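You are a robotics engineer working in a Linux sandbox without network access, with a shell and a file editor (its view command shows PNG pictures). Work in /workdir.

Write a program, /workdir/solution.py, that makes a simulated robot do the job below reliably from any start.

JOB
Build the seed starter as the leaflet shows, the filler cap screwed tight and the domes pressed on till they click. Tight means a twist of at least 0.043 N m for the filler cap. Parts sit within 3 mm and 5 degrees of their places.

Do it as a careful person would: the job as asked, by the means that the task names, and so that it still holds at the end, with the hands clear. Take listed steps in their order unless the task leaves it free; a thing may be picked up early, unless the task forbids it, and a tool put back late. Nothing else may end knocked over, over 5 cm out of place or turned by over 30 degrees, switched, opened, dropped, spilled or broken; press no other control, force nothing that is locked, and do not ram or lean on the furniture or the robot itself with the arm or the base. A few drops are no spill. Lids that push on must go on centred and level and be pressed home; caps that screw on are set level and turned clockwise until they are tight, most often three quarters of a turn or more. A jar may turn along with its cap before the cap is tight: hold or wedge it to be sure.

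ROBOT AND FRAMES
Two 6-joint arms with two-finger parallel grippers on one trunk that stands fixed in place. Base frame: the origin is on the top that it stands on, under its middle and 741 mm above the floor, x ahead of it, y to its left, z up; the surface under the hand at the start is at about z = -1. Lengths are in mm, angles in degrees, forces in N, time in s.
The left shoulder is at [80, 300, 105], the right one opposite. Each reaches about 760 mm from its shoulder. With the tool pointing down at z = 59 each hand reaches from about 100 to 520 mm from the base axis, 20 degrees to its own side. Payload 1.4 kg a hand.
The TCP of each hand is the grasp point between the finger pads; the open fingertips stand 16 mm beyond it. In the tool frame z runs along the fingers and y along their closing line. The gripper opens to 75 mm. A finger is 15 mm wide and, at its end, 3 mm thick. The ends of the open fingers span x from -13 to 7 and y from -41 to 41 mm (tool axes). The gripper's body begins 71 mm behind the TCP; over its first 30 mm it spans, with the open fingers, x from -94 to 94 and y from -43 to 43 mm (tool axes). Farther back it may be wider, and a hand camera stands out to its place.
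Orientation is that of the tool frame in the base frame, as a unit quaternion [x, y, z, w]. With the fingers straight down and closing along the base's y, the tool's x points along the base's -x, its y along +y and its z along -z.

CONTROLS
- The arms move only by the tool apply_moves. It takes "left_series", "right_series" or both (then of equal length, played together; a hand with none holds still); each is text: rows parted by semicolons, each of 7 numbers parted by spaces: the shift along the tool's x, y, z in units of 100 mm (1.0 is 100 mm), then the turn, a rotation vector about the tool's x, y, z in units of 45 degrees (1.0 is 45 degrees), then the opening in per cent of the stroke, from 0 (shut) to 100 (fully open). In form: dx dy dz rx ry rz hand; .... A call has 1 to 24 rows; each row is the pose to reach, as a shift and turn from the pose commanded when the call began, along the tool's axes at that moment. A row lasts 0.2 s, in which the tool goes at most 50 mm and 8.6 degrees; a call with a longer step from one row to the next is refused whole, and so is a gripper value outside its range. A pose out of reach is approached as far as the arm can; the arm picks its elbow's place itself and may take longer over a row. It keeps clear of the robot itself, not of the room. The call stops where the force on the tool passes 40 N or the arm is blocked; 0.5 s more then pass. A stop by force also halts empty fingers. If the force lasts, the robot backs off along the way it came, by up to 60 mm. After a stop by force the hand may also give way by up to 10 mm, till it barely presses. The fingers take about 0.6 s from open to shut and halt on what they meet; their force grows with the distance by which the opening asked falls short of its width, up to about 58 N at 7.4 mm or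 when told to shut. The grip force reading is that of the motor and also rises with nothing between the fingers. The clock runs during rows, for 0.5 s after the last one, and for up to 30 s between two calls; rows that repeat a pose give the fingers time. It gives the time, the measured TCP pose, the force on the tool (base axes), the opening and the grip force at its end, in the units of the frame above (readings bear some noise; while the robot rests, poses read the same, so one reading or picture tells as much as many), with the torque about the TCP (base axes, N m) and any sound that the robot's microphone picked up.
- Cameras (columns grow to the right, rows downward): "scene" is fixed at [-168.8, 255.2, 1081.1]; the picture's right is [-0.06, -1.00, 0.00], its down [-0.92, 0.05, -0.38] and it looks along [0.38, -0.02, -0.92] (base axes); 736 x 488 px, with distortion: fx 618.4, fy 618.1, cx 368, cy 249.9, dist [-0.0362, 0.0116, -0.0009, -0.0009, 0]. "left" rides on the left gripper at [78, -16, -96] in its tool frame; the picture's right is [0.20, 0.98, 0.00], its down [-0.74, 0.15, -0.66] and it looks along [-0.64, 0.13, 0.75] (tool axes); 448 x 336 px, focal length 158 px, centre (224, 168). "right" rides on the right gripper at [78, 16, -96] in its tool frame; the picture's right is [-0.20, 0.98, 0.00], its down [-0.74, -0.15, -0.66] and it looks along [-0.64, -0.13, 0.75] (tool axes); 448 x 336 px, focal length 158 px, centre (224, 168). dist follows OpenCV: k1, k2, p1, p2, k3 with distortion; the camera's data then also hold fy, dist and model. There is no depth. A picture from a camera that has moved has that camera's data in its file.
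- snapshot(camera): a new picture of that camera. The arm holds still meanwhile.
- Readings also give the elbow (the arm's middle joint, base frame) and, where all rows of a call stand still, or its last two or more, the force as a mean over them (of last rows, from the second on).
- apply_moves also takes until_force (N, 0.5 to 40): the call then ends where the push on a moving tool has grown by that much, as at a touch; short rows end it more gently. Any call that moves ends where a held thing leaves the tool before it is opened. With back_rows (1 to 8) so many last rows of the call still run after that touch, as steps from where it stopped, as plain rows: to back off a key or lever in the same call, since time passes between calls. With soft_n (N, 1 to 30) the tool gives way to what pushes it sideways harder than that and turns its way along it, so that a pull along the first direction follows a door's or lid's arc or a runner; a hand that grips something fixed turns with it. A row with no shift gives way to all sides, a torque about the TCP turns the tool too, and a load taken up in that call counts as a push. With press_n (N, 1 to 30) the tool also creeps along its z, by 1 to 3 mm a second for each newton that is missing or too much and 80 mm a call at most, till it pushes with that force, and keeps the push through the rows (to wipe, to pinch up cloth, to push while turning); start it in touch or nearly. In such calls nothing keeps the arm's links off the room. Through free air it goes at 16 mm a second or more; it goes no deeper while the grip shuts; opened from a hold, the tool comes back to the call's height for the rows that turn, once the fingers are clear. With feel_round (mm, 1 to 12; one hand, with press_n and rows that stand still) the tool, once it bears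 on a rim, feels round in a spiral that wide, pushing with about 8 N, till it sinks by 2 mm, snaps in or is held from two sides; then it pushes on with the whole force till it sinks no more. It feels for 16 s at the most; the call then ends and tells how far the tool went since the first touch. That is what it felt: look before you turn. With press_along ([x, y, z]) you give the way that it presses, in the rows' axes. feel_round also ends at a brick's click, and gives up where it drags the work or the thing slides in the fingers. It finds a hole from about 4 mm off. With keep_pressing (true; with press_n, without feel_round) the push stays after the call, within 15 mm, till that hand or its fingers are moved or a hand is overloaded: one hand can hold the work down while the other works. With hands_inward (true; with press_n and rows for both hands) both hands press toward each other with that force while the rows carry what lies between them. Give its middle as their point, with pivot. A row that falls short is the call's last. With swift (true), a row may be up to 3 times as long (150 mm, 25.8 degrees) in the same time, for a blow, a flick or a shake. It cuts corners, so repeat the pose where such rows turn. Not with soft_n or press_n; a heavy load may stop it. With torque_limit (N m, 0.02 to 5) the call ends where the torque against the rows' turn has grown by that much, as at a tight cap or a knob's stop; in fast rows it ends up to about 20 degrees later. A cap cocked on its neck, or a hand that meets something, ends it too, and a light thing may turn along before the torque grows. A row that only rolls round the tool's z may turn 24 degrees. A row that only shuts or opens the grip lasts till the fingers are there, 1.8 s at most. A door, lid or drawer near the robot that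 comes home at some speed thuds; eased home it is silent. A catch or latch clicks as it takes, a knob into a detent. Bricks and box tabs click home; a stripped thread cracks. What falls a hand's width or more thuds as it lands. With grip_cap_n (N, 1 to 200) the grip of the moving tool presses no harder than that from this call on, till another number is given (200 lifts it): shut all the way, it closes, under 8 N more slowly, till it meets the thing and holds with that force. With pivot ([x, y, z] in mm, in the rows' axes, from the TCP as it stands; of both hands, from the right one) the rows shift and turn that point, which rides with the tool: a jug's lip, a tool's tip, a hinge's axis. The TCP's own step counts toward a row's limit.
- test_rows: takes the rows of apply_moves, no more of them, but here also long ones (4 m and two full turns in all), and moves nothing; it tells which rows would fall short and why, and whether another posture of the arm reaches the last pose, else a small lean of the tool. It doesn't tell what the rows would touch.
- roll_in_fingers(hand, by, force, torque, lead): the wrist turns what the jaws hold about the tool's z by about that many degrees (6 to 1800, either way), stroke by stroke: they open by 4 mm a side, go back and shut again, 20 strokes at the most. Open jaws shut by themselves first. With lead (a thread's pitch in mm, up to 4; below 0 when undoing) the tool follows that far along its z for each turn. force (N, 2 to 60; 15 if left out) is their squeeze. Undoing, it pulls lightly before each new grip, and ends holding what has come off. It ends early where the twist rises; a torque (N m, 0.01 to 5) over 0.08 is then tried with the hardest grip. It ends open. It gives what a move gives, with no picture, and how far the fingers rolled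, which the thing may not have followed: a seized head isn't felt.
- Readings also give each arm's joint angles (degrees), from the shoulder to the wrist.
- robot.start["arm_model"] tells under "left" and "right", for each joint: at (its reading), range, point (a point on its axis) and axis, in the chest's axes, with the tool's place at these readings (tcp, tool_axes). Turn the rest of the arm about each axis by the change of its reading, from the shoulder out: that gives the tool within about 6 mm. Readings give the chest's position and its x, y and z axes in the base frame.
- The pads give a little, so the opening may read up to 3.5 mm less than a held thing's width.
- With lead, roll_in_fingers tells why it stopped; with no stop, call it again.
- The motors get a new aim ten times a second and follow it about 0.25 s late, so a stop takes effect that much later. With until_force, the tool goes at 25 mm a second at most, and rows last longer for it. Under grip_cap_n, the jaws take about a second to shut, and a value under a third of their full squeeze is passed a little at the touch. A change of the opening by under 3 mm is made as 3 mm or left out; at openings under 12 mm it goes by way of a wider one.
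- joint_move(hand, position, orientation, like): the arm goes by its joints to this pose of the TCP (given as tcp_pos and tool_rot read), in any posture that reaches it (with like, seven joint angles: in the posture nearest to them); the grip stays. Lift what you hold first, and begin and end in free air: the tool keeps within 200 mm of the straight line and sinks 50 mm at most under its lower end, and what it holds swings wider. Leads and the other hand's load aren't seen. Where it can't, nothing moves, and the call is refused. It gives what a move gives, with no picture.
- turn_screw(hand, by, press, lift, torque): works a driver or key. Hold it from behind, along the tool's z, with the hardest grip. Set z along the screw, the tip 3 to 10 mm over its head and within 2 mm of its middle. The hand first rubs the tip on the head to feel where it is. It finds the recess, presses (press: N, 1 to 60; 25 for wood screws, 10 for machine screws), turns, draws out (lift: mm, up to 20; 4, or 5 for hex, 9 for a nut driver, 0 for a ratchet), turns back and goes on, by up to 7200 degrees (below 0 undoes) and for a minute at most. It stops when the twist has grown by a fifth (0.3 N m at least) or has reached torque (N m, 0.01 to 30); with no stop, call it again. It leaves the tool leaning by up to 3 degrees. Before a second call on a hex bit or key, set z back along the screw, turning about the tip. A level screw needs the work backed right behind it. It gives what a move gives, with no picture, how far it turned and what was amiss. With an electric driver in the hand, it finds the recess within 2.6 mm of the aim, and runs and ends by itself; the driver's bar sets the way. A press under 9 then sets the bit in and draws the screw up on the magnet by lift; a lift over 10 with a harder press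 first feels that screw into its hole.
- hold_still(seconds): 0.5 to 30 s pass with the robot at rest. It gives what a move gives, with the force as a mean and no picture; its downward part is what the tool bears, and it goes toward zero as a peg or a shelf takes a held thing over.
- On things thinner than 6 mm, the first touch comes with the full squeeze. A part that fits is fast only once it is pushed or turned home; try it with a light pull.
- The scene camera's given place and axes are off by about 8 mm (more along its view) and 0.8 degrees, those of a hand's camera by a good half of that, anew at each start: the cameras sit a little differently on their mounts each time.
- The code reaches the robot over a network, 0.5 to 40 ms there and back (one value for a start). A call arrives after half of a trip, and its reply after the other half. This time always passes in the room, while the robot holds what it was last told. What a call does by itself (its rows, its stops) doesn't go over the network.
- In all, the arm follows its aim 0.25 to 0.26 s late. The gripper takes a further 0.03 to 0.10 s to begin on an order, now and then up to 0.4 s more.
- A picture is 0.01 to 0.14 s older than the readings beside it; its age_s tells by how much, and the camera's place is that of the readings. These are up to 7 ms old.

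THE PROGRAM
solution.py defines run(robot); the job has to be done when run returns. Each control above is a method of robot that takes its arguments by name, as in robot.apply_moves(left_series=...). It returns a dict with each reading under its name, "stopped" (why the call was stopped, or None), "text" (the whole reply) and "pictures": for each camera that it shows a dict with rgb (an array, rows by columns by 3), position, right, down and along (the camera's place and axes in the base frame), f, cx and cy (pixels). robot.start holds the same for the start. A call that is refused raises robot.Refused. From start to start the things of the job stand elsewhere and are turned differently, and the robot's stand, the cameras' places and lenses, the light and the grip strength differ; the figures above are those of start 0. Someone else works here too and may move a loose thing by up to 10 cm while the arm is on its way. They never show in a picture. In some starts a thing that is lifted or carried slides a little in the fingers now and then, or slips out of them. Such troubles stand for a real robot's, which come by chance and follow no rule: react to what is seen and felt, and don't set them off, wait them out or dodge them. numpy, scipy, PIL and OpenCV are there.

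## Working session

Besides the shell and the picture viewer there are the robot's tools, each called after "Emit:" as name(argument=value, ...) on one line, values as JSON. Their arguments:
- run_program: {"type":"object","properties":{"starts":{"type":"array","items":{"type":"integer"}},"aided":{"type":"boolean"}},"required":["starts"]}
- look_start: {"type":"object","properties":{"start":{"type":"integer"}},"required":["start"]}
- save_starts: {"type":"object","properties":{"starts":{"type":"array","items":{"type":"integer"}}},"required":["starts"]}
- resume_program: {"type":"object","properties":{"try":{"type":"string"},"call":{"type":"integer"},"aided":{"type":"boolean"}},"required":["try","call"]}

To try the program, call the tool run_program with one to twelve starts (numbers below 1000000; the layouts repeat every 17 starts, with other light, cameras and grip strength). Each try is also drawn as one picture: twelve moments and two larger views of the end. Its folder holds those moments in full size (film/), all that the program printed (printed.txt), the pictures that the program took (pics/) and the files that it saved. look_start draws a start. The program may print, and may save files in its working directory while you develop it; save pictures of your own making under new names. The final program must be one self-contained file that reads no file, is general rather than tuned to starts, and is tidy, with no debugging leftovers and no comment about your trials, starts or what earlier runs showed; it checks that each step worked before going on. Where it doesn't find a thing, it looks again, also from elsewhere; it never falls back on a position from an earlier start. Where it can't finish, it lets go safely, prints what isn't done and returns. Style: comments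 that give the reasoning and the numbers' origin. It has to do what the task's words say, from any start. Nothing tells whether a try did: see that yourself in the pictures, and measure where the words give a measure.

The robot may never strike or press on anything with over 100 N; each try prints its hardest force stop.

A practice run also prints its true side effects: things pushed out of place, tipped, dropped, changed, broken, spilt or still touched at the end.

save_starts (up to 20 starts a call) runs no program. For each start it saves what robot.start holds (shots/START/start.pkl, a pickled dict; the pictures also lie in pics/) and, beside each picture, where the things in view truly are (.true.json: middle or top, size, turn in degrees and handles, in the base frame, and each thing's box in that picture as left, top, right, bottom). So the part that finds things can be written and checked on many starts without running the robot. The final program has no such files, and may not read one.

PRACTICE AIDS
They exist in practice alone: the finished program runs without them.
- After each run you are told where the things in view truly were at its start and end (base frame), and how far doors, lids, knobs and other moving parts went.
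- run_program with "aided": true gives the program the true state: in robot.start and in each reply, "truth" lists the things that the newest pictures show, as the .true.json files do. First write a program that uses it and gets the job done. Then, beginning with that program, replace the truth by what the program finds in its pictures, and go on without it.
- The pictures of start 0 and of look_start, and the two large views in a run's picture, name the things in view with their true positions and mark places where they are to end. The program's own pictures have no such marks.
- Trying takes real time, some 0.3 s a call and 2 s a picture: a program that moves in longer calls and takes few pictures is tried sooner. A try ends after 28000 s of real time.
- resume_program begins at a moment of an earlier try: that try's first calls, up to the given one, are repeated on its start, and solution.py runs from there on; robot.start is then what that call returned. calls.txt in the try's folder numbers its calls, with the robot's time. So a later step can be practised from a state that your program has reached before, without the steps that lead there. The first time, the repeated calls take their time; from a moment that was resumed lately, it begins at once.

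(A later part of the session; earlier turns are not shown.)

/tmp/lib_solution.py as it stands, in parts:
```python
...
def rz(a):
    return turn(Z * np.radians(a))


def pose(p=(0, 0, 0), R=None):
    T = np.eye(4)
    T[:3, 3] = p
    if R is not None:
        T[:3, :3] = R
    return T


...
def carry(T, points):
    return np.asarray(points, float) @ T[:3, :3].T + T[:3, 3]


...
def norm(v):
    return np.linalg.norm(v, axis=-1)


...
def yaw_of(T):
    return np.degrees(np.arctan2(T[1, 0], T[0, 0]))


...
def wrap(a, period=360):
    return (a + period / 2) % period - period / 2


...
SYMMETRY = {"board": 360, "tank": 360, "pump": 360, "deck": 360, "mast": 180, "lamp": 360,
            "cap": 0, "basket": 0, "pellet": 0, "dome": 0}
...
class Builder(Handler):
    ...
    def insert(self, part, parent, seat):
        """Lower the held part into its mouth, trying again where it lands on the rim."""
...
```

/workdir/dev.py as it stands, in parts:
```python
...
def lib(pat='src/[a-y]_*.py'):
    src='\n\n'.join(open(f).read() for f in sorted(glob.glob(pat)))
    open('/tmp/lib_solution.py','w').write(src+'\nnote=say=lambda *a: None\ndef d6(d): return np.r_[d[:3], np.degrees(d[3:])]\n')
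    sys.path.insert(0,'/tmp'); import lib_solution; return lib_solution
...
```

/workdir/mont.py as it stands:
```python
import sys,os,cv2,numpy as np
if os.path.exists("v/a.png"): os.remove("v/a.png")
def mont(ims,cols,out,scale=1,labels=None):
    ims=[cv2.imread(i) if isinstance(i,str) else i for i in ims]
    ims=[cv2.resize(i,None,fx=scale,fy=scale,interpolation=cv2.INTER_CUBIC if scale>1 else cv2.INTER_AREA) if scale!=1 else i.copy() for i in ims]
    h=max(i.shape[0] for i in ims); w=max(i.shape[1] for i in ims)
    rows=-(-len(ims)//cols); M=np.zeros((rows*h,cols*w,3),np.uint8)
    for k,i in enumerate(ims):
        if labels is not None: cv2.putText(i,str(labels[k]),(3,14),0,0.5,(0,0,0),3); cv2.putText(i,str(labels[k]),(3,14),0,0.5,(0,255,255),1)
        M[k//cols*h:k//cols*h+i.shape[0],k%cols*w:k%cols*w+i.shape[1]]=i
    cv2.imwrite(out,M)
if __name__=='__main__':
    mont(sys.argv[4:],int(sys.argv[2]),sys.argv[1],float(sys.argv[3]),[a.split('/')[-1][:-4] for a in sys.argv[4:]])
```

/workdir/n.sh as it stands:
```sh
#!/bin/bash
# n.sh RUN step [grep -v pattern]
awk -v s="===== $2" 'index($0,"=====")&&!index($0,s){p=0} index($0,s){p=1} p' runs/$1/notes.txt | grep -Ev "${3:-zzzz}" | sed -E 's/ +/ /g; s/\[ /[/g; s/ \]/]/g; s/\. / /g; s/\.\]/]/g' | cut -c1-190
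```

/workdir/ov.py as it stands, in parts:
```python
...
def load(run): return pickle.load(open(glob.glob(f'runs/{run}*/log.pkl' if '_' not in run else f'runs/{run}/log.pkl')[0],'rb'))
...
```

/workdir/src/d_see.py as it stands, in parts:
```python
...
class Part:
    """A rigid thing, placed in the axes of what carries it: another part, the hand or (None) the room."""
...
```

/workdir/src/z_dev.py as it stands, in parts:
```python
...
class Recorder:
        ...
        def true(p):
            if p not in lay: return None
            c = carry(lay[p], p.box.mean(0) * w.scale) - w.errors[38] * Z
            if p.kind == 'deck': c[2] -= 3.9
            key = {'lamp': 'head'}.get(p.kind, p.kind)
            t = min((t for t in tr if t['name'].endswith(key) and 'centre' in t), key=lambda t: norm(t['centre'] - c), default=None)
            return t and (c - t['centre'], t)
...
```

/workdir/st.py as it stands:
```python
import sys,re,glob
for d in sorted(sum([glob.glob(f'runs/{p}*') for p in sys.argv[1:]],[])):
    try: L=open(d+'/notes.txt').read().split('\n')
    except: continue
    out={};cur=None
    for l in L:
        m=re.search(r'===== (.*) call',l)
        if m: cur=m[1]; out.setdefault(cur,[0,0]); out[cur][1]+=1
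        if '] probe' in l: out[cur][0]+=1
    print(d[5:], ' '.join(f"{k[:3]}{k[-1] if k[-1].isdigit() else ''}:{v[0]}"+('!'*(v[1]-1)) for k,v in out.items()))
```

Emit:
run_program(starts=[36,37,38,39,40,41,42,45], aided=true)

```text
start 36: the program ran to its end; ended at 806 s after 454 calls; force stops 0; side effects: none; picture: runs/025_start36/film.png
truly, at the start (base frame, mm): mini pump middle [179.0, 608.0, 35.0], turned -86.0 degrees; pod deck middle [205.0, 419.0, 19.0], turned -86.0 degrees; yellow pod basket middle [207.0, 234.0, 32.0], turned -86.0 degrees; peat pellet middle [302.0, 241.0, 32.0], turned -86.0 degrees; purple pod basket middle [212.0, 168.0, 32.0], turned -86.0 degrees; peat pellet middle [307.0, 175.0, 32.0], turned -86.0 degrees; orange pod basket middle [217.0, 102.0, 32.0], turned -86.0 degrees; peat pellet middle [312.0, 109.0, 32.0], turned -86.0 degrees; lamp mast middle [379.0, 623.0, 103.0], turned -86.0 degrees; lamp head middle [272.0, 708.0, 17.0], turned -176.0 degrees; filler cap middle [269.0, 615.0, 10.0], turned -86.0 degrees; pod dome middle [397.0, 248.0, 18.0], turned -86.0 degrees; pod dome middle [401.0, 182.0, 18.0], turned -86.0 degrees; pod dome middle [406.0, 116.0, 18.0], turned -86.0 degrees; planter tank middle [360.0, 431.0, 40.0], turned -86.0 degrees; potting board middle [293.0, 426.0, 19.0], turned -86.0 degrees
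truly, at the end (base frame, mm): pod deck middle [348.0, 430.0, 87.0], turned -86.0 degrees; yellow pod basket middle [340.0, 516.0, 70.0], turned -71.0 degrees; purple pod basket middle [345.0, 454.0, 70.0], turned -70.0 degrees; lamp mast middle [413.0, 435.0, 133.0], turned -86.0 degrees; lamp head middle [373.0, 431.0, 221.0], turned -86.0 degrees; pod dome middle [340.0, 516.0, 107.0], turned 63.0 degrees; pod dome middle [345.0, 454.0, 107.0], turned 31.0 degrees; linen napkin middle [353.0, -92.0, 10.0], its own corners [[373.0, -76.0, -6.0], [397.0, -173.0, -3.0], [417.0, -166.0, 15.0], [356.0, 41.0, -6.0]], 28% lying open; guest tray leaflet middle [602.0, -103.0, 126.0], turned -86.0 degrees; planter tank middle [360.0, 431.0, 40.0], turned -86.0 degrees; potting board middle [293.0, 426.0, 19.0], turned -86.0 degrees; seed starter leaflet middle [562.0, 446.0, 126.0], turned -86.0 degrees
The seed starter is built.
454 calls 129 pics 1106 s cpu 70

start 37: the program ran to its end; ended at 757 s after 427 calls; force stops 0; side effects: none; picture: runs/025_start37/film.png
truly, at the start (base frame, mm): mini pump middle [167.0, 602.0, 30.0], turned -83.0 degrees; pod deck middle [200.0, 425.0, 15.0], turned -83.0 degrees; yellow pod basket middle [210.0, 249.0, 28.0], turned -83.0 degrees; peat pellet middle [300.0, 260.0, 27.0], turned -83.0 degrees; purple pod basket middle [218.0, 187.0, 28.0], turned -83.0 degrees; peat pellet middle [307.0, 198.0, 27.0], turned -83.0 degrees; orange pod basket middle [225.0, 125.0, 28.0], turned -83.0 degrees; peat pellet middle [315.0, 136.0, 27.0], turned -83.0 degrees; lamp head middle [251.0, 702.0, 13.0], turned -173.0 degrees; filler cap middle [252.0, 613.0, 7.0], turned -83.0 degrees; pod dome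 middle [389.0, 271.0, 14.0], turned -83.0 degrees; pod dome middle [397.0, 209.0, 14.0], turned -83.0 degrees; pod dome middle [404.0, 147.0, 14.0], turned -83.0 degrees; planter tank middle [346.0, 443.0, 35.0], turned -83.0 degrees; potting board middle [283.0, 435.0, 15.0], turned -83.0 degrees; seed starter leaflet middle [557.0, 442.0, 124.0], turned -83.0 degrees
truly, at the end (base frame, mm): pod deck middle [335.0, 441.0, 79.0], turned -83.0 degrees; yellow pod basket middle [324.0, 522.0, 64.0], turned 22.0 degrees; peat pellet middle [325.0, 522.0, 69.0], turned -36.0 degrees; purple pod basket middle [331.0, 464.0, 64.0], turned 53.0 degrees; peat pellet middle [331.0, 465.0, 69.0], turned -22.0 degrees; orange pod basket middle [338.0, 407.0, 64.0], turned 38.0 degrees; peat pellet middle [338.0, 406.0, 69.0], turned -23.0 degrees; lamp mast middle [397.0, 448.0, 123.0], turned -83.0 degrees; lamp head middle [359.0, 444.0, 207.0], turned -83.0 degrees; filler cap middle [346.0, 351.0, 90.0], turned -59.0 degrees; pod dome middle [324.0, 522.0, 99.0], turned 36.0 degrees; pod dome middle [331.0, 464.0, 99.0], turned 69.0 degrees; pod dome middle [338.0, 407.0, 99.0], turned -96.0 degrees; linen napkin middle [367.0, -80.0, 8.0], its own corners [[387.0, -63.0, -8.0], [415.0, -158.0, -6.0], [435.0, -150.0, 12.0], [364.0, 54.0, -8.0]], 28% lying open; guest tray leaflet middle [616.0, -79.0, 124.0], turned -83.0 degrees; planter tank middle [346.0, 443.0, 35.0], turned -83.0 degrees
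The seed starter is built.
427 calls 123 pics 1013 s cpu 66

start 38: the program ran to its end; ended at 789 s after 448 calls; force stops 0; side effects: none; picture: runs/025_start38/film.png
truly, at the start (base frame, mm): mini pump middle [256.0, 523.0, 35.0], turned -96.0 degrees; pod deck middle [247.0, 333.0, 19.0], turned -96.0 degrees; yellow pod basket middle [215.0, 152.0, 33.0], turned -96.0 degrees; peat pellet middle [309.0, 142.0, 32.0], turned -96.0 degrees; purple pod basket middle [208.0, 87.0, 33.0], turned -96.0 degrees; peat pellet middle [302.0, 76.0, 32.0], turned -96.0 degrees; orange pod basket middle [201.0, 21.0, 33.0], turned -96.0 degrees; peat pellet middle [295.0, 11.0, 32.0], turned -96.0 degrees; lamp mast middle [453.0, 501.0, 103.0], turned -96.0 degrees; lamp head middle [365.0, 604.0, 17.0], turned 174.0 degrees; filler cap middle [345.0, 513.0, 11.0], turned -96.0 degrees; pod dome middle [403.0, 131.0, 19.0], turned -96.0 degrees; pod dome middle [396.0, 66.0, 19.0], turned -96.0 degrees; pod dome middle [389.0, 1.0, 19.0], turned -96.0 degrees; planter tank middle [400.0, 317.0, 41.0], turned -96.0 degrees; potting board middle [334.0, 324.0, 20.0], turned -96.0 degrees
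truly, at the end (base frame, mm): pod deck middle [388.0, 318.0, 87.0], turned -96.0 degrees; yellow pod basket middle [399.0, 406.0, 71.0], turned -66.0 degrees; peat pellet middle [400.0, 406.0, 76.0], turned -37.0 degrees; purple pod basket middle [391.0, 345.0, 71.0], turned 26.0 degrees; peat pellet middle [391.0, 344.0, 76.0], turned -49.0 degrees; orange pod basket middle [385.0, 281.0, 71.0], turned 9.0 degrees; peat pellet middle [384.0, 282.0, 76.0], turned -51.0 degrees; lamp mast middle [453.0, 311.0, 133.0], turned -96.0 degrees; lamp head middle [413.0, 315.0, 221.0], turned -96.0 degrees; filler cap middle [378.0, 224.0, 99.0], turned 56.0 degrees; pod dome middle [399.0, 406.0, 108.0], turned 36.0 degrees; pod dome middle [391.0, 345.0, 108.0], turned 22.0 degrees; pod dome middle [385.0, 281.0, 108.0], turned -94.0 degrees; guest tray leaflet middle [541.0, -252.0, 127.0], turned -96.0 degrees; linen napkin middle [298.0, -196.0, 11.0], its own corners [[321.0, -185.0, -5.0], [327.0, -283.0, -3.0], [348.0, -280.0, 15.0], [325.0, -66.0, -5.0]], 28% lying open; planter tank middle [400.0, 317.0, 41.0], turned -96.0 degrees
The seed starter is built.
448 calls 125 pics 1028 s cpu 69

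start 39: the program ran to its end; ended at 852 s after 485 calls; force stops 0; side effects: none; picture: runs/025_start39/film.png
truly, at the start (base frame, mm): mini pump middle [147.0, 551.0, 38.0], turned -85.0 degrees; pod deck middle [173.0, 371.0, 23.0], turned -85.0 degrees; yellow pod basket middle [177.0, 194.0, 36.0], turned -85.0 degrees; peat pellet middle [267.0, 202.0, 35.0], turned -85.0 degrees; purple pod basket middle [182.0, 131.0, 36.0], turned -85.0 degrees; peat pellet middle [273.0, 139.0, 35.0], turned -85.0 degrees; orange pod basket middle [188.0, 69.0, 36.0], turned -85.0 degrees; peat pellet middle [278.0, 76.0, 35.0], turned -85.0 degrees; lamp head middle [234.0, 648.0, 21.0], turned -175.0 degrees; pod dome middle [358.0, 209.0, 22.0], turned -85.0 degrees; pod dome middle [363.0, 147.0, 22.0], turned -85.0 degrees; pod dome middle [368.0, 84.0, 22.0], turned -85.0 degrees; planter tank middle [321.0, 384.0, 43.0], turned -85.0 degrees; seed starter leaflet middle [521.0, 427.0, 132.0], turned -85.0 degrees; potting board middle [257.0, 378.0, 23.0], turned -85.0 degrees; linen napkin middle [322.0, -139.0, 16.0], its own corners [[342.0, -123.0, 0.0], [367.0, -219.0, 2.0], [388.0, -212.0, 20.0], [324.0, -6.0, 0.0]], 28% lying open
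truly, at the end (base frame, mm): pod deck middle [309.0, 383.0, 88.0], turned -85.0 degrees; yellow pod basket middle [301.0, 465.0, 72.0], turned 50.0 degrees; peat pellet middle [301.0, 464.0, 77.0], turned -18.0 degrees; purple pod basket middle [307.0, 408.0, 72.0], turned 40.0 degrees; peat pellet middle [308.0, 407.0, 77.0], turned -25.0 degrees; orange pod basket middle [312.0, 348.0, 72.0], turned 33.0 degrees; peat pellet middle [312.0, 349.0, 77.0], turned -39.0 degrees; lamp mast middle [372.0, 388.0, 132.0], turned -85.0 degrees; lamp head middle [334.0, 385.0, 216.0], turned -85.0 degrees; filler cap middle [317.0, 292.0, 99.0], turned 109.0 degrees; pod dome middle [301.0, 465.0, 108.0], turned 77.0 degrees; pod dome middle [307.0, 408.0, 108.0], turned 64.0 degrees; pod dome middle [312.0, 348.0, 108.0], turned -86.0 degrees; linen napkin middle [322.0, -139.0, 16.0], its own corners [[342.0, -123.0, 0.0], [367.0, -219.0, 2.0], [388.0, -212.0, 20.0], [324.0, -6.0, 0.0]], 28% lying open; guest tray leaflet middle [571.0, -147.0, 132.0], turned -85.0 degrees; planter tank middle [321.0, 384.0, 43.0], turned -85.0 degrees
deck: the deck does not come to rest at its depth
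The seed starter is built.
485 calls 126 pics 1112 s cpu 68

start 40: the program ran to its end; ended at 816 s after 456 calls; force stops 0; side effects: none; picture: runs/025_start40/film.png
truly, at the start (base frame, mm): mini pump middle [207.0, 524.0, 32.0], turned -91.0 degrees; pod deck middle [215.0, 346.0, 17.0], turned -91.0 degrees; yellow pod basket middle [201.0, 173.0, 30.0], turned -91.0 degrees; peat pellet middle [290.0, 172.0, 29.0], turned -91.0 degrees; purple pod basket middle [200.0, 111.0, 30.0], turned -91.0 degrees; peat pellet middle [289.0, 110.0, 29.0], turned -91.0 degrees; orange pod basket middle [199.0, 50.0, 30.0], turned -91.0 degrees; peat pellet middle [288.0, 48.0, 29.0], turned -91.0 degrees; lamp mast middle [394.0, 521.0, 96.0], turned -91.0 degrees; lamp head middle [302.0, 610.0, 15.0], turned 179.0 degrees; filler cap middle [291.0, 523.0, 9.0], turned -91.0 degrees; pod dome middle [379.0, 170.0, 17.0], turned -91.0 degrees; pod dome middle [378.0, 108.0, 17.0], turned -91.0 degrees; pod dome middle [377.0, 47.0, 17.0], turned -91.0 degrees; planter tank middle [360.0, 344.0, 37.0], turned -91.0 degrees; potting board middle [298.0, 345.0, 18.0], turned -91.0 degrees
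truly, at the end (base frame, mm): pod deck middle [349.0, 344.0, 81.0], turned -91.0 degrees; yellow pod basket middle [352.0, 425.0, 65.0], turned -2.0 degrees; peat pellet middle [352.0, 425.0, 70.0], turned -27.0 degrees; purple pod basket middle [349.0, 369.0, 65.0], turned 29.0 degrees; peat pellet middle [349.0, 370.0, 70.0], turned -45.0 degrees; orange pod basket middle [348.0, 310.0, 65.0], turned 28.0 degrees; peat pellet middle [347.0, 310.0, 70.0], turned -47.0 degrees; lamp mast middle [410.0, 343.0, 124.0], turned -91.0 degrees; lamp head middle [373.0, 343.0, 206.0], turned -91.0 degrees; filler cap middle [347.0, 255.0, 92.0], turned 33.0 degrees; pod dome middle [352.0, 425.0, 100.0], turned 104.0 degrees; pod dome middle [349.0, 369.0, 100.0], turned -61.0 degrees; pod dome middle [348.0, 310.0, 100.0], turned -105.0 degrees; guest tray leaflet middle [558.0, -209.0, 126.0], turned -91.0 degrees; linen napkin middle [311.0, -177.0, 10.0], its own corners [[332.0, -163.0, -6.0], [348.0, -261.0, -3.0], [368.0, -255.0, 15.0], [325.0, -44.0, -6.0]], 28% lying open; planter tank middle [360.0, 344.0, 37.0], turned -91.0 degrees
The seed starter is built.
456 calls 130 pics 1076 s cpu 71

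start 41: the program ran to its end; ended at 787 s after 432 calls; force stops 0; side effects: none; picture: runs/025_start41/film.png
truly, at the start (base frame, mm): mini pump middle [173.0, 574.0, 40.0], turned -89.0 degrees; pod deck middle [189.0, 385.0, 24.0], turned -89.0 degrees; yellow pod basket middle [181.0, 201.0, 38.0], turned -89.0 degrees; peat pellet middle [275.0, 203.0, 37.0], turned -89.0 degrees; purple pod basket middle [182.0, 136.0, 38.0], turned -89.0 degrees; peat pellet middle [277.0, 138.0, 37.0], turned -89.0 degrees; orange pod basket middle [184.0, 70.0, 38.0], turned -89.0 degrees; peat pellet middle [278.0, 72.0, 37.0], turned -89.0 degrees; lamp mast middle [372.0, 578.0, 108.0], turned -89.0 degrees; lamp head middle [271.0, 669.0, 22.0], turned -179.0 degrees; filler cap middle [263.0, 576.0, 16.0], turned -89.0 degrees; pod dome middle [370.0, 205.0, 24.0], turned -89.0 degrees; pod dome middle [371.0, 140.0, 24.0], turned -89.0 degrees; pod dome middle [373.0, 74.0, 24.0], turned -89.0 degrees; planter tank middle [343.0, 389.0, 46.0], turned -89.0 degrees; potting board middle [277.0, 387.0, 25.0], turned -89.0 degrees
truly, at the end (base frame, mm): pod deck middle [331.0, 388.0, 92.0], turned -89.0 degrees; yellow pod basket middle [329.0, 475.0, 75.0], turned 31.0 degrees; peat pellet middle [330.0, 476.0, 81.0], turned -24.0 degrees; purple pod basket middle [331.0, 413.0, 75.0], turned 31.0 degrees; peat pellet middle [330.0, 414.0, 81.0], turned -35.0 degrees; orange pod basket middle [332.0, 352.0, 75.0], turned 30.0 degrees; peat pellet middle [331.0, 351.0, 81.0], turned -32.0 degrees; lamp mast middle [397.0, 390.0, 138.0], turned -89.0 degrees; lamp head middle [357.0, 389.0, 225.0], turned -89.0 degrees; filler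 cap middle [333.0, 294.0, 103.0], turned -13.0 degrees; pod dome middle [329.0, 475.0, 112.0], turned 81.0 degrees; pod dome middle [331.0, 413.0, 112.0], turned 61.0 degrees; pod dome middle [332.0, 352.0, 112.0], turned 16.0 degrees; guest tray leaflet middle [557.0, -157.0, 132.0], turned -89.0 degrees; linen napkin middle [308.0, -133.0, 16.0], its own corners [[330.0, -119.0, 0.0], [349.0, -216.0, 2.0], [369.0, -210.0, 20.0], [318.0, 0.0, 0.0]], 28% lying open; planter tank middle [343.0, 389.0, 46.0], turned -89.0 degrees
deck: it has slipped from the fingers
The seed starter is built.
432 calls 125 pics 1044 s cpu 73

start 42: the program ran to its end; ended at 876 s after 508 calls; force stops 0; side effects: none; picture: runs/025_start42/film.png
truly, at the start (base frame, mm): mini pump middle [210.0, 519.0, 35.0], turned -94.0 degrees; pod deck middle [207.0, 332.0, 19.0], turned -94.0 degrees; yellow pod basket middle [181.0, 152.0, 32.0], turned -94.0 degrees; peat pellet middle [274.0, 144.0, 32.0], turned -94.0 degrees; purple pod basket middle [176.0, 87.0, 32.0], turned -94.0 degrees; peat pellet middle [269.0, 80.0, 32.0], turned -94.0 degrees; orange pod basket middle [171.0, 22.0, 32.0], turned -94.0 degrees; peat pellet middle [264.0, 15.0, 32.0], turned -94.0 degrees; lamp mast middle [405.0, 503.0, 102.0], turned -94.0 degrees; lamp head middle [315.0, 602.0, 17.0], turned 176.0 degrees; filler cap middle [298.0, 512.0, 11.0], turned -94.0 degrees; pod dome middle [367.0, 137.0, 19.0], turned -94.0 degrees; pod dome middle [362.0, 73.0, 19.0], turned -94.0 degrees; pod dome middle [357.0, 8.0, 19.0], turned -94.0 degrees; planter tank middle [358.0, 320.0, 40.0], turned -94.0 degrees; guest tray leaflet middle [520.0, -245.0, 127.0],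 turned -94.0 degrees
truly, at the end (base frame, mm): pod deck middle [346.0, 320.0, 86.0], turned -95.0 degrees; yellow pod basket middle [353.0, 408.0, 70.0], turned -19.0 degrees; peat pellet middle [352.0, 406.0, 75.0], turned -38.0 degrees; purple pod basket middle [349.0, 346.0, 70.0], turned 15.0 degrees; peat pellet middle [348.0, 347.0, 75.0], turned -26.0 degrees; orange pod basket middle [343.0, 285.0, 70.0], turned 25.0 degrees; peat pellet middle [343.0, 285.0, 75.0], turned -54.0 degrees; lamp mast middle [411.0, 316.0, 131.0], turned -95.0 degrees; lamp head middle [371.0, 318.0, 218.0], turned -95.0 degrees; filler cap middle [339.0, 227.0, 97.0], turned -63.0 degrees; pod dome middle [353.0, 408.0, 106.0], turned 41.0 degrees; pod dome middle [349.0, 346.0, 106.0], turned 26.0 degrees; pod dome middle [343.0, 285.0, 106.0], turned -66.0 degrees; guest tray leaflet middle [520.0, -245.0, 127.0], turned -94.0 degrees; linen napkin middle [273.0, -196.0, 11.0], its own corners [[296.0, -184.0, -5.0], [305.0, -282.0, -3.0], [326.0, -278.0, 15.0], [296.0, -65.0, -5.0]], 28% lying open; planter tank middle [358.0, 320.0, 40.0], turned -95.0 degrees
The seed starter is built.
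508 calls 141 pics 1138 s cpu 75

start 45: the program ran to its end; ended at 810 s after 456 calls; force stops 0; side effects: none; picture: runs/025_start45/film.png
truly, at the start (base frame, mm): mini pump middle [166.0, 590.0, 35.0], turned -84.0 degrees; pod deck middle [198.0, 406.0, 19.0], turned -84.0 degrees; yellow pod basket middle [206.0, 225.0, 32.0], turned -84.0 degrees; peat pellet middle [298.0, 235.0, 32.0], turned -84.0 degrees; peat pellet middle [305.0, 171.0, 32.0], turned -84.0 degrees; orange pod basket middle [220.0, 97.0, 32.0], turned -84.0 degrees; lamp mast middle [361.0, 611.0, 101.0], turned -84.0 degrees; lamp head middle [254.0, 691.0, 17.0], turned -174.0 degrees; filler cap middle [254.0, 599.0, 11.0], turned -84.0 degrees; pod dome middle [391.0, 245.0, 19.0], turned -84.0 degrees; pod dome middle [397.0, 181.0, 19.0], turned -84.0 degrees; pod dome middle [404.0, 116.0, 19.0], turned -84.0 degrees; planter tank middle [348.0, 422.0, 40.0], turned -84.0 degrees; potting board middle [284.0, 415.0, 20.0], turned -84.0 degrees; linen napkin middle [360.0, -101.0, 11.0], its own corners [[380.0, -84.0, -5.0], [407.0, -179.0, -2.0], [427.0, -172.0, 16.0], [359.0, 33.0, -5.0]], 28% lying open; seed starter leaflet middle [542.0, 523.0, 127.0], turned -86.0 degrees
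truly, at the end (base frame, mm): pod deck middle [337.0, 420.0, 86.0], turned -84.0 degrees; yellow pod basket middle [327.0, 505.0, 70.0], turned -97.0 degrees; peat pellet middle [328.0, 504.0, 75.0], turned -24.0 degrees; purple pod basket middle [334.0, 446.0, 70.0], turned 22.0 degrees; lamp mast middle [401.0, 427.0, 131.0], turned -84.0 degrees; lamp head middle [362.0, 423.0, 217.0], turned -84.0 degrees; pod dome middle [327.0, 505.0, 106.0], turned 82.0 degrees; pod dome middle [334.0, 446.0, 106.0], turned 66.0 degrees; linen napkin middle [360.0, -101.0, 11.0], its own corners [[380.0, -84.0, -5.0], [407.0, -179.0, -2.0], [427.0, -172.0, 16.0], [359.0, 33.0, -5.0]], 28% lying open; guest tray leaflet middle [610.0, -103.0, 127.0], turned -84.0 degrees; planter tank middle [348.0, 422.0, 40.0], turned -84.0 degrees; potting board middle [284.0, 415.0, 20.0], turned -84.0 degrees; blue shorts middle [150.0, 1000.0, 21.0], its own corners (two of the hem, then the upper outer ends) [[71.0, 1019.0, -4.0], [246.0, 1046.0, -4.0], [140.0, 994.0, 16.0], [127.0, 1022.0, 23.0]], the middle of its top edge [75.0, 1032.0, 19.0], 21% lying open; seed starter leaflet middle [542.0, 523.0, 127.0], turned -86.0 degrees
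The seed starter is built.
456 calls 126 pics 1077 s cpu 68
```

```bash
cd /workdir && python st.py 025; ./n.sh 025_start41 deck 'guess|settle' | head -40; ./n.sh 025_start39 deck 'guess' | head -70
```

```text
025_start36 pum:2 dec:1 cap:2 yel:1 pur:1 ora:1 pel1:1 pel2:1 pel3:1 dom1:1 dom2:1 dom3:1 mas:2 lam:1
025_start37 pum:1 dec:1 cap:1 yel:1 pur:1 ora:1 pel1:1 pel2:1 pel3:1 dom1:1 dom2:1 dom3:1 mas:1 lam:1
025_start38 pum:1 dec:2 cap:1 yel:1 pur:1 ora:1 pel1:1 pel2:1 pel3:1 dom1:2 dom2:1 dom3:1 mas:1 lam:1
025_start39 pum:2 dec:2! cap:1 yel:1 pur:1 ora:1 pel1:1 pel2:1 pel3:1 dom1:1 dom2:1 dom3:1 mas:1 lam:1
025_start40 pum:3 dec:2 cap:1 yel:1 pur:1 ora:1 pel1:1 pel2:1 pel3:1 dom1:1 dom2:1 dom3:1 mas:1 lam:1
025_start41 pum:1 dec:1! cap:1 yel:1 pur:1 ora:1 pel1:1 pel2:1 pel3:1 dom1:1 dom2:1 dom3:1 mas:1 lam:1
025_start42 pum:4 dec:4 cap:1 yel:1 pur:1 ora:1 pel1:1 pel2:1 pel3:1 dom1:1 dom2:1 dom3:1 mas:1 lam:1
025_start45 pum:1 dec:2 cap:1 yel:1 pur:1 ora:1 pel1:1 pel2:1 pel3:1 dom1:1 dom2:1 dom3:1 mas:1 lam:1
[37] ===== deck call 37
[37] grip 37.74 [-40.2 -6.5 134 53.1 90.4 -39.2]
[40] look#16 0.77 | err [-0.3 1.4 0.6] true 189 385 24 tilt 0 yaw -89
[40] at deck 527.65 0.83 0.72
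[42] look#17 0.75 | err [-0.3 1.4 0.5] true 189 385 24 tilt 0 yaw -89
[42] at deck 509.25 0.81 0.74
[48] EXTRA apply_moves {'stopped': 'stopped in row 9 (left hand): the held thing left the tool; the commanded pose is now the measured one', 'stopped in row 9 (left hand)': 'the held thing l
[48] deck: it has slipped from the fingers
[51] ===== deck call 51
[53] look#18 0.73
[53] sighted board [189 387.2 19.9] 0 0 True
[56] look#19 0.79
[56] sighted board [189 387.5 19.9] 0 0 True
[56] grip 36.64 [-44.6 -12.2 137 49.9 85 -42.6]
[58] look#20 0.77 | err [-0.3 1.6 0.6] true 192 388 24 tilt 0 yaw -88
[58] at deck 523.62 0.75 0.73
[60] look#21 0.78 | err [-0.3 1.6 0.6] true 192 388 24 tilt 0 yaw -88
[60] at deck 493.35 0.77 0.73
[64] realign deck 0.94 1.14 [0.6 0.2 1.1 0.2 -0.2 -0.1]
[64] look#22 0.79 deck:436/0.82/0.76 | err [-0.2 1.3 0] true 192 388 49 tilt 0 yaw -88
[64] in hand [0.1 -0.7 -0.5 0.1 0.2 0.2] 22.30
[66] realign deck 0.49 1.05 [-1.9 1 -2 1.3 1.3 -1]
[66] look#23 0.80 deck:435/0.79/0.76 | err [-0.2 1.1 1.3] true 332 389 115 tilt 3 yaw -90
[66] at tank 300.27 0.83 0.75
[68] realign deck 0.91 1.09 [-0.4 0 -0.5 0.2 -0.3 0.1]
[68] look#24 0.85 deck:435/0.83/0.78 | err [-0.5 0.7 1.7] true 333 389 103 tilt 1 yaw -89
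[74] realign deck 0.93 1.07 [-0.1 -0.4 -0.6 0.3 -0.3 0.3]
[74] look#25 0.85 deck:435/0.82/0.76 | err [-0.5 0.8 2.1] true 332 388 105 tilt 2 yaw -89
[76] realign deck 0.99 1.09 [-0.1 -0 -0.6 -0 -0.4 0.2]
[76] realign tank 0.92 1.08 [0.5 -0.4 -0.7 -0.1 0.2 0.3]
[76] look#26 0.84 deck:436/0.84/0.77 | err [-1 1.3 1.4] true 332 388 93 tilt 1 yaw -88
[76] probe -4.94 [-2.1 -0.4 0.9]
[77] lowered 2.43 [-3.3 -2.2 3.6]
[78] pushed 1.75 [0.2 -0.1 8.1]
[82] realign deck 1.02 1.11 [-1 0.5 1 -0.2 -0.4 0.3]
[82] look#27 0.78 | err [-0.4 0.8 -0.3] true 332 388 92 tilt 0 yaw -88
[82] at deck 520.37 0.74 0.76
[82] deck SEATED 0.74 0.76 [0 0.1 0.1] 0 0.15
[57] ===== deck call 57
[57] grip 34.48 [-43 -13.3 139.1 55.3 90.8 -37.7]
[60] look#19 0.80 | err [-0.1 -0.8 -0.7] true 173 371 23 tilt 0 yaw -85
[60] at deck 539.29 0.86 0.72
[62] look#20 0.78 | err [-0.1 -0.7 -0.7] true 173 371 23 tilt 0 yaw -85
[62] at deck 513.24 0.83 0.73
[62] settle True 0 [-0.7 -0.2 -0.6 -0.1 0.3 -0.1] -> [-0.7 -0.2 -0.6 -0.1 0.3 -0.1]
[63] settle True 0 [0.8 -0 -1.3 0.2 0.1 -0.1] -> [0.8 -0 -1.3 0.2 0.1 -0.1]
[66] realign deck 1.14 1.19 [-0.3 -0.2 0.6 0 -0.1 -0.1]
[66] look#21 0.76 deck:447/0.78/0.74 | err [-0.7 -0.8 -0.4] true 174 373 47 tilt 0 yaw -85
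[66] in hand [-0 -0.6 1.2 0.1 -0.2 0.1] 21.10
[68] realign deck 0.57 1.03 [-1.5 0.3 -1.5 0.8 2.1 -1]
[68] realign tank 0.83 0.95 [-0.2 -1.3 0.5 -0.1 0.4 -0.1]
[68] look#22 0.79 deck:454/0.75/0.74 | err [0.4 0.2 -0.8] true 312 384 113 tilt 2 yaw -86
[68] at tank 298.64 0.80 0.67
[70] realign deck 1.09 1.12 [-0.1 0 0.6 0.3 -0.3 0]
[70] realign tank 0.90 1.05 [0 0.8 -0.9 0 0.6 -0.2]
[70] look#23 0.81 deck:451/0.76/0.74 | err [0.5 1.2 -0.6] true 310 384 101 tilt 1 yaw -85
[78] settle False 8 [-0.5 -2.3 -6.2 -0.2 -0.1 -0.1] -> [-2.5 -1.6 -8.9 -0.9 1.6 -0.5]
[79] realign deck 1.07 1.10 [0.2 0.2 0.1 0.3 -0.9 0.3]
[79] look#24 0.81 deck:450/0.75/0.75 | err [-0.6 0.4 0] true 312 384 103 tilt 2 yaw -84
[83] settle True 4 [-2 -1.7 -8.8 -0.9 1.6 -0.6] -> [-0.2 -0.2 -7.3 -0 1.2 0.1]
[85] realign deck 1.02 1.09 [0.5 -0.1 0.4 0 -0.7 0.1]
[85] look#25 0.78 deck:450/0.77/0.75 | err [0.1 0.5 -0.4] true 310 382 91 tilt 1 yaw -85
[85] probe -3.67 [-1.9 -0.3 0.7]
[86] lowered 3.33 [-2.5 -2.2 4.7]
[87] pushed 3.07 [0.7 1.1 11]
[87] deck: the deck does not come to rest at its depth
[88] ===== deck call 88
[90] realign deck 0.98 1.10 [0.4 0 0.5 0 -0.9 0.6]
[90] realign tank 0.99 1.07 [-0.1 -0.7 -0.3 -0 0.3 0]
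[90] look#26 0.80 deck:450/0.72/0.75 | err [-0.2 0.4 -0.5] true 308 382 116 tilt 1 yaw -85
[90] at tank 227.72 0.95 0.71
[92] realign deck 1.03 1.11 [0.1 0.1 0.6 -0.2 -0.7 0.2]
[92] realign tank 1.02 1.08 [-0.2 -0.3 -0.5 0 0.2 -0]
[92] look#27 0.81 deck:450/0.74/0.75 | err [-1 0.2 0.2] true 311 383 101 tilt 1 yaw -85
[100] settle False 8 [0 -0.2 -7 0.1 0.1 -0] -> [-1.1 0.6 -7.8 -0.6 0.8 0]
[101] realign deck 1.07 1.13 [0 -0 0 0 -0.9 0.5]
[101] look#28 0.81 deck:450/0.73/0.75 | err [-0.4 0.6 -0.1] true 311 382 102 tilt 2 yaw -85
[104] settle True 3 [-0.8 0.2 -7.8 -0.6 0.9 -0.2] -> [-0.2 -0.3 -8 -1 1.4 -0.1]
[106] realign deck 0.87 1.13 [0.8 -0.1 0.7 -0.5 -1.3 0.4]
[106] realign tank 0.83 0.91 [-0.4 0.5 0.5 0 0.2 0.1]
[106] look#29 0.76 deck:451/0.67/0.75 | err [-0.3 0.4 -0.7] true 310 382 91 tilt 1 yaw -85
[106] probe -3.88 [-3 -0.3 0.6]
[107] lowered 2.54 [-4.2 -2.5 5.2]
[108] pushed 0.42 [0.3 -2.4 7.6]
[112] look#30 0.85 | err [0.1 0.4 -1.3] true 310 383 88 tilt 0 yaw -85
[112] at deck 549.07 0.83 0.75
[112] deck SEATED 0.83 0.75 [-0.4 0.1 0] 0 0.39
```

```bash
cd /workdir && cat > /tmp/q.py <<'E'
import pickle
s,L=pickle.load(open('runs/025_start41/log.pkl','rb'))
tr=[x['o'].get('truth') for x in L if x['name']=='snapshot'][-1]
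print(type(tr)); print(tr if not isinstance(tr,dict) else {k:v for k,v in tr.items() if k!='things'}) if isinstance(tr,dict) else 0
for t in (tr['things'] if isinstance(tr,dict) else tr)[:3]: print(t)
E
python /tmp/q.py | cut -c1-500; ls runs/025_start41 runs/025_start41/film; for r in runs/025*; do echo $r $(for s in pump deck 'yellow' 'pellet 1' mast lamp; do ./n.sh ${r#runs/} "$s" | grep -E 'pushed|lowered' | tail -1 | awk '{print $3}'; done); done
```

```text
<class 'list'>
{'name': 'mini pump', 'centre': [333.0, 301.0, 46.0], 'size': [36.0, 30.0, 64.0], 'yaw': -88.0, 'tilt': 0, 'foot_top_z': [14.0, 78.0]}
{'name': 'pod deck', 'centre': [331.0, 388.0, 92.0], 'size': [249.0, 109.0, 32.0], 'yaw': -89.0, 'tilt': 0, 'foot_top_z': [76.0, 108.0]}
{'name': 'yellow pod basket', 'centre': [329.0, 475.0, 75.0], 'size': [50.0, 50.0, 55.0], 'yaw': 31.0, 'tilt': 0, 'foot_top_z': [48.0, 103.0]}
runs/025_start41:
calls.txt
film
film.png
log.pkl
notes.txt
pics
printed.txt
solution.py
state.pkl

runs/025_start41/film:
00_0s.png
01_31s.png
02_71s.png
03_103s.png
04_133s.png
05_196s.png
06_244s.png
07_339s.png
08_423s.png
09_532s.png
10_727s.png
11_787s.png
runs/025_start36 -0.19 1.04 0.18 -1.31 0.14 -0.24
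runs/025_start37 0.06 1.28 -0.10 -1.73 -0.75 -0.18
runs/025_start38 -0.66 0.94 0.63 -1.68 0.10 0.05
runs/025_start39 0.50 0.42 0.03 -2.49 -0.31 -0.09
runs/025_start40 -0.23 1.39 -0.17 -2.24 0.60 -2.11
runs/025_start41 0.68 1.75 1.13 -4.41 0.40 0.28
runs/025_start42 0.43 2.91 -0.69 -1.05 0.27 -1.16
runs/025_start45 -0.19 0.84 -0.29 -2.87 0.51 -0.26
```

```bash
cd /workdir && cat > chk.py <<'E'
"""true end state of aided runs against the seats, in the tank's axes"""
import pickle,glob,sys,numpy as np
from dev import lib
S=lib()
for d in sorted(sum([glob.glob(f'runs/{p}*') for p in sys.argv[1:]],[])):
    s,L=pickle.load(open(d+'/log.pkl','rb')); last={}
    for x in L:
        for t in (x['o'].get('truth') or []) if x['name']=='snapshot' else []:
            if 'centre' in t and t['name'].split()[-1] in('tank','pump','deck','cap','basket','pellet','dome','mast','head'):
                last[t['name'],t['name'].split()[-1] in('pellet','dome') and (round(t['centre'][1]/20),round(t['centre'][2]/40))]=t; last[t['name']]=t
                last.setdefault('all',[]).append(t)
    tank=last['planter tank']; k=tank['size'][0]/250; yaw=S.yaw_of([x for x in L if 'poses' in x][-1]['poses']['tank'])
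    R=S.rz(tank['yaw']); T=S.pose(np.r_[tank['centre'][:2],tank['foot_top_z'][0]]-R@(0,11.6*k,0),R)
    seat={'tank':np.zeros(3)}; o=[]
    for n,p,sp in S.STEPS:
        seat[n]=seat[p]+sp; kind=[q[1] for q in S.PACKING if q[0]==n][0]; P=S.Part(n,kind,None,None,None,0)
        want=S.carry(T,(seat[n]+P.box.mean(0)*(1,1,0)+P.box[1]*(0,0,1))*k); key={'lamp':'head'}.get(kind,kind)
        c=[t for t in last['all'] if t['name'].endswith(key) and (kind!='basket' or t['name'][:4]==n[:4]) and (kind not in('pellet','dome') or S.norm(np.r_[t['centre'][:2],t['foot_top_z'][1]]-want)<28)][-1]
        e=(np.r_[c['centre'][:2],c['foot_top_z'][1]]-want)@R
        o.append(f"{n[:3]}{n[-1] if n[-1].isdigit() else ''} {e[0]:.0f},{e[1]:.0f},{e[2]:.0f}".replace('-0','0')+(f"/{c['tilt']}" if c['tilt'] else '')+(f"y{S.wrap(c['yaw']-tank['yaw'],180):.0f}" if S.SYMMETRY[kind] and abs(S.wrap(c['yaw']-tank['yaw'],180))>1 else ''))
    print(d[5:],*o)
E
python chk.py 025
```

```text
025_start36 pum 0,-1,1 dec 0,0,1 cap 0,0,1 yel 2,-2,1 pur 2,-2,1 ora 0,-1,1 pel1 2,-2,1 pel2 3,-2,1 pel3 0,-1,1 dom1 2,-2,1 dom2 2,-2,1 dom3 0,-1,1 mas 0,-2,0/1 lam 1,-4,1/3
025_start37 pum 1,0,0 dec 1,0,1 cap 1,0,0 yel 2,-1,1 pur 2,-1,1 ora 1,-1,1 pel1 2,0,0 pel2 1,-1,0 pel3 2,-1,0 dom1 2,-1,1 dom2 2,-1,1 dom3 1,-1,1 mas 1,-1,0/1 lam 1,-3,0/3
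025_start38 pum 0,0,1 dec 0,0,1 cap 0,-1,1 yel -1,1,1 pur -1,0,1 ora 2,0,1 pel1 -1,2,2 pel2 0,0,2 pel3 1,-1,2 dom1 -1,1,2 dom2 -1,0,2 dom3 2,0,2 mas 0,-1,0/1 lam 1,-4,1/3
025_start39 pum 0,0,0 dec 0,-1,0 cap 0,-1,0 yel 2,-2,0 pur 0,-1,0 ora 1,-1,0 pel1 3,-2,1 pel2 1,0,1 pel3 0,-1,1 dom1 2,-2,0 dom2 0,-1,0 dom3 1,-1,0 mas 0,-1,-1/1 lam 0,-3,0/3
025_start40 pum 0,0,1 dec 0,0,1 cap 0,-1,1 yel 2,1,1 pur 0,-1,1 ora 1,-1,1 pel1 2,1,2 pel2 -1,-1,2 pel3 1,-2,2 dom1 2,1,2 dom2 0,-1,2 dom3 1,-1,2 mas 0,-1,1/1 lam 1,-3,1/3
025_start41 pum 0,0,1 dec 1,0,1 cap 0,0,1 yel 1,-1,1 pur 2,0,1 ora 1,0,1 pel1 0,0,2 pel2 1,-1,2 pel3 2,-1,2 dom1 1,-1,2 dom2 2,0,2 dom3 1,0,2 mas 0,-1,0/1 lam 0,-3,1/3
025_start42 pum 0,1,1 dec 1,-1,2 cap 1,1,2 yel -1,-1,2 pur 0,0,2 ora 1,-1,2 pel1 1,-2,1 pel2 -1,-1,1 pel3 1,-1,1 dom1 -1,-1,2 dom2 0,0,2 dom3 1,-1,2 mas -1,-1,1/1 lam 1,-3,2/3
025_start45 pum 0,0,0 dec 1,0,0 cap 0,0,0 yel 1,-1,1 pur 0,0,1 ora 0,-1,1 pel1 3,0,0 pel2 -1,-1,0 pel3 -2,0,0 dom1 1,-1,1 dom2 0,0,1 dom3 0,-1,1 mas 1,-1,0/1 lam 0,-3,1/3
```

```bash
cd /workdir && ls start0 start0/pics shots/0 shots/0/pics; python - <<'E'
import json,glob
for f in glob.glob('shots/0/pics/*scene*.true.json'):
    d=json.load(open(f)); 
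    for t in (d['things'] if isinstance(d,dict) else d): print({k:v for k,v in t.items() if k not in('box','centre','yaw','tilt','foot_top_z')})
E
```

```text
shots/0:
pics
start.pkl

shots/0/pics:
000_left.json
000_left.png
000_left.true.json
000_right.json
000_right.png
000_right.true.json
000_scene.json
000_scene.png
000_scene.true.json

start0:
pics

start0/pics:
000_left.json
000_left.png
000_right.json
000_right.png
000_scene.json
000_scene.png
{'name': 'mini pump', 'size': [34.0, 29.0, 61.0]}
{'name': 'pod deck', 'size': [239.0, 105.0, 31.0]}
{'name': 'yellow pod basket', 'size': [48.0, 48.0, 52.0]}
{'name': 'peat pellet', 'size': [27.0, 27.0, 55.0]}
{'name': 'purple pod basket', 'size': [48.0, 48.0, 52.0]}
{'name': 'peat pellet', 'size': [27.0, 27.0, 55.0]}
{'name': 'orange pod basket', 'size': [48.0, 48.0, 52.0]}
{'name': 'peat pellet', 'size': [27.0, 27.0, 55.0]}
{'name': 'lamp mast', 'size': [19.0, 11.0, 191.0]}
{'name': 'lamp head', 'size': [191.0, 93.0, 27.0]}
{'name': 'filler cap', 'size': [33.0, 33.0, 14.0]}
{'name': 'pod dome', 'size': [47.0, 47.0, 30.0]}
{'name': 'pod dome', 'size': [47.0, 47.0, 30.0]}
{'name': 'pod dome', 'size': [47.0, 47.0, 30.0]}
{'name': 'planter tank', 'size': [239.0, 127.0, 72.0]}
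{'name': 'guest tray leaflet', 'size': [420.0, 193.0, 265.0]}
```

View /workdir/runs/025_start42/film.png

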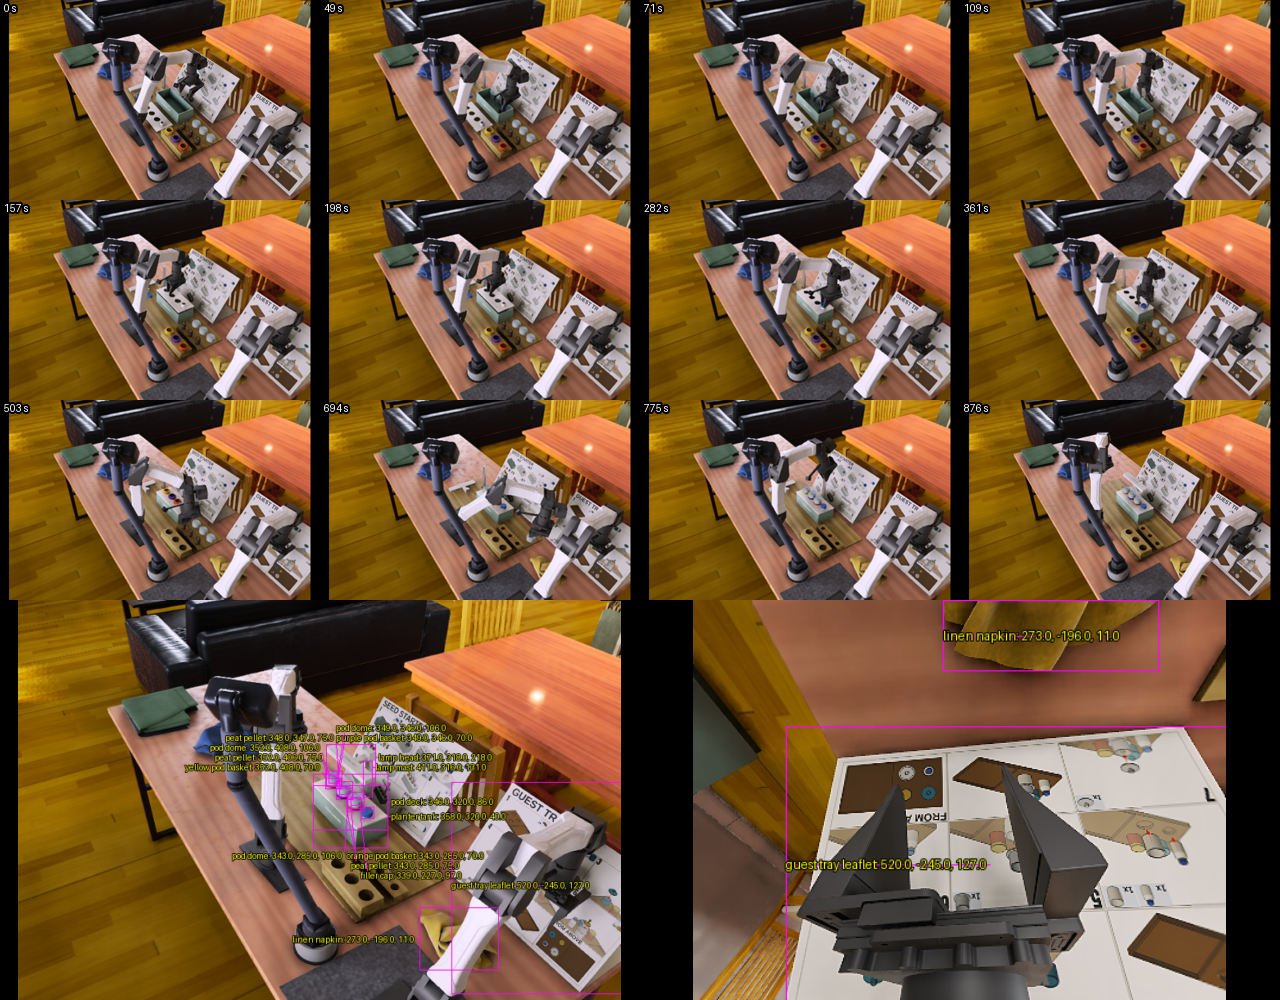

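```bash
cd /workdir && cat > /tmp/q.py <<'E'
import pickle,glob,cv2,numpy as np,sys
sys.path.insert(0,'.')
from dev import lib
S=lib(); ims=[]
for d in sorted(glob.glob('runs/025*'))[:6]:
    s,L=pickle.load(open(d+'/log.pkl','rb'))
    u,v=np.meshgrid(np.linspace(-330,330,660),np.linspace(300,0,300))
    best=np.zeros(u.shape); out=np.zeros((*u.shape,3),np.uint8)
    for x in [x for x in L if 'poses' in x]:
        k=x['scale']; P=np.stack([u,118*k+0.455*v,0.89*v-5],-1).reshape(-1,3); P=S.carry(x['poses']['board'],P)
        pic=x['o']['pictures']['left']; C=x['camera']; Q=(P-C[:3,3])@C[:3,:3]; px=(Q[:,:2]/np.maximum(Q[:,2:],1)*pic['f']+(pic['cx'],pic['cy'])).reshape(*u.shape,2).astype('f4')
        hid=np.unpackbits(x['hidden'])[:336*448].reshape(336,448)
        ok=cv2.remap(1-hid,px,None,cv2.INTER_NEAREST)*(Q[:,2].reshape(u.shape)>20)
        gy,gx=np.gradient(px,axis=(0,1)); a=np.abs(gx[...,0]*gy[...,1]-gx[...,1]*gy[...,0])*ok
        if x['focus'] in('mast','lamp','deck'): continue
        m=a>best*1.2; out[m]=cv2.remap(np.array(pic['rgb'],np.uint8),px,None,cv2.INTER_CUBIC)[m]; best[m]=a[m]
    pic=s['pictures']['scene']; P=P+(0,0,8); R=np.array([pic['right'],pic['down'],pic['along']]); Q=(P-pic['position'])@R.T
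    px=(Q[:,:2]/Q[:,2:]*pic['f']+(pic['cx'],pic['cy'])).reshape(*u.shape,2).astype('f4'); m=best<0.1
    out[m]=cv2.remap(np.array(pic['rgb'],np.uint8),px,None,cv2.INTER_CUBIC)[m]
    ims.append(out[...,::-1])
cv2.imwrite('v/leaf.png',np.vstack([np.hstack(ims[i:i+2]) for i in (0,2,4)]))
E
python /tmp/q.py
```

```text
(no output)
```

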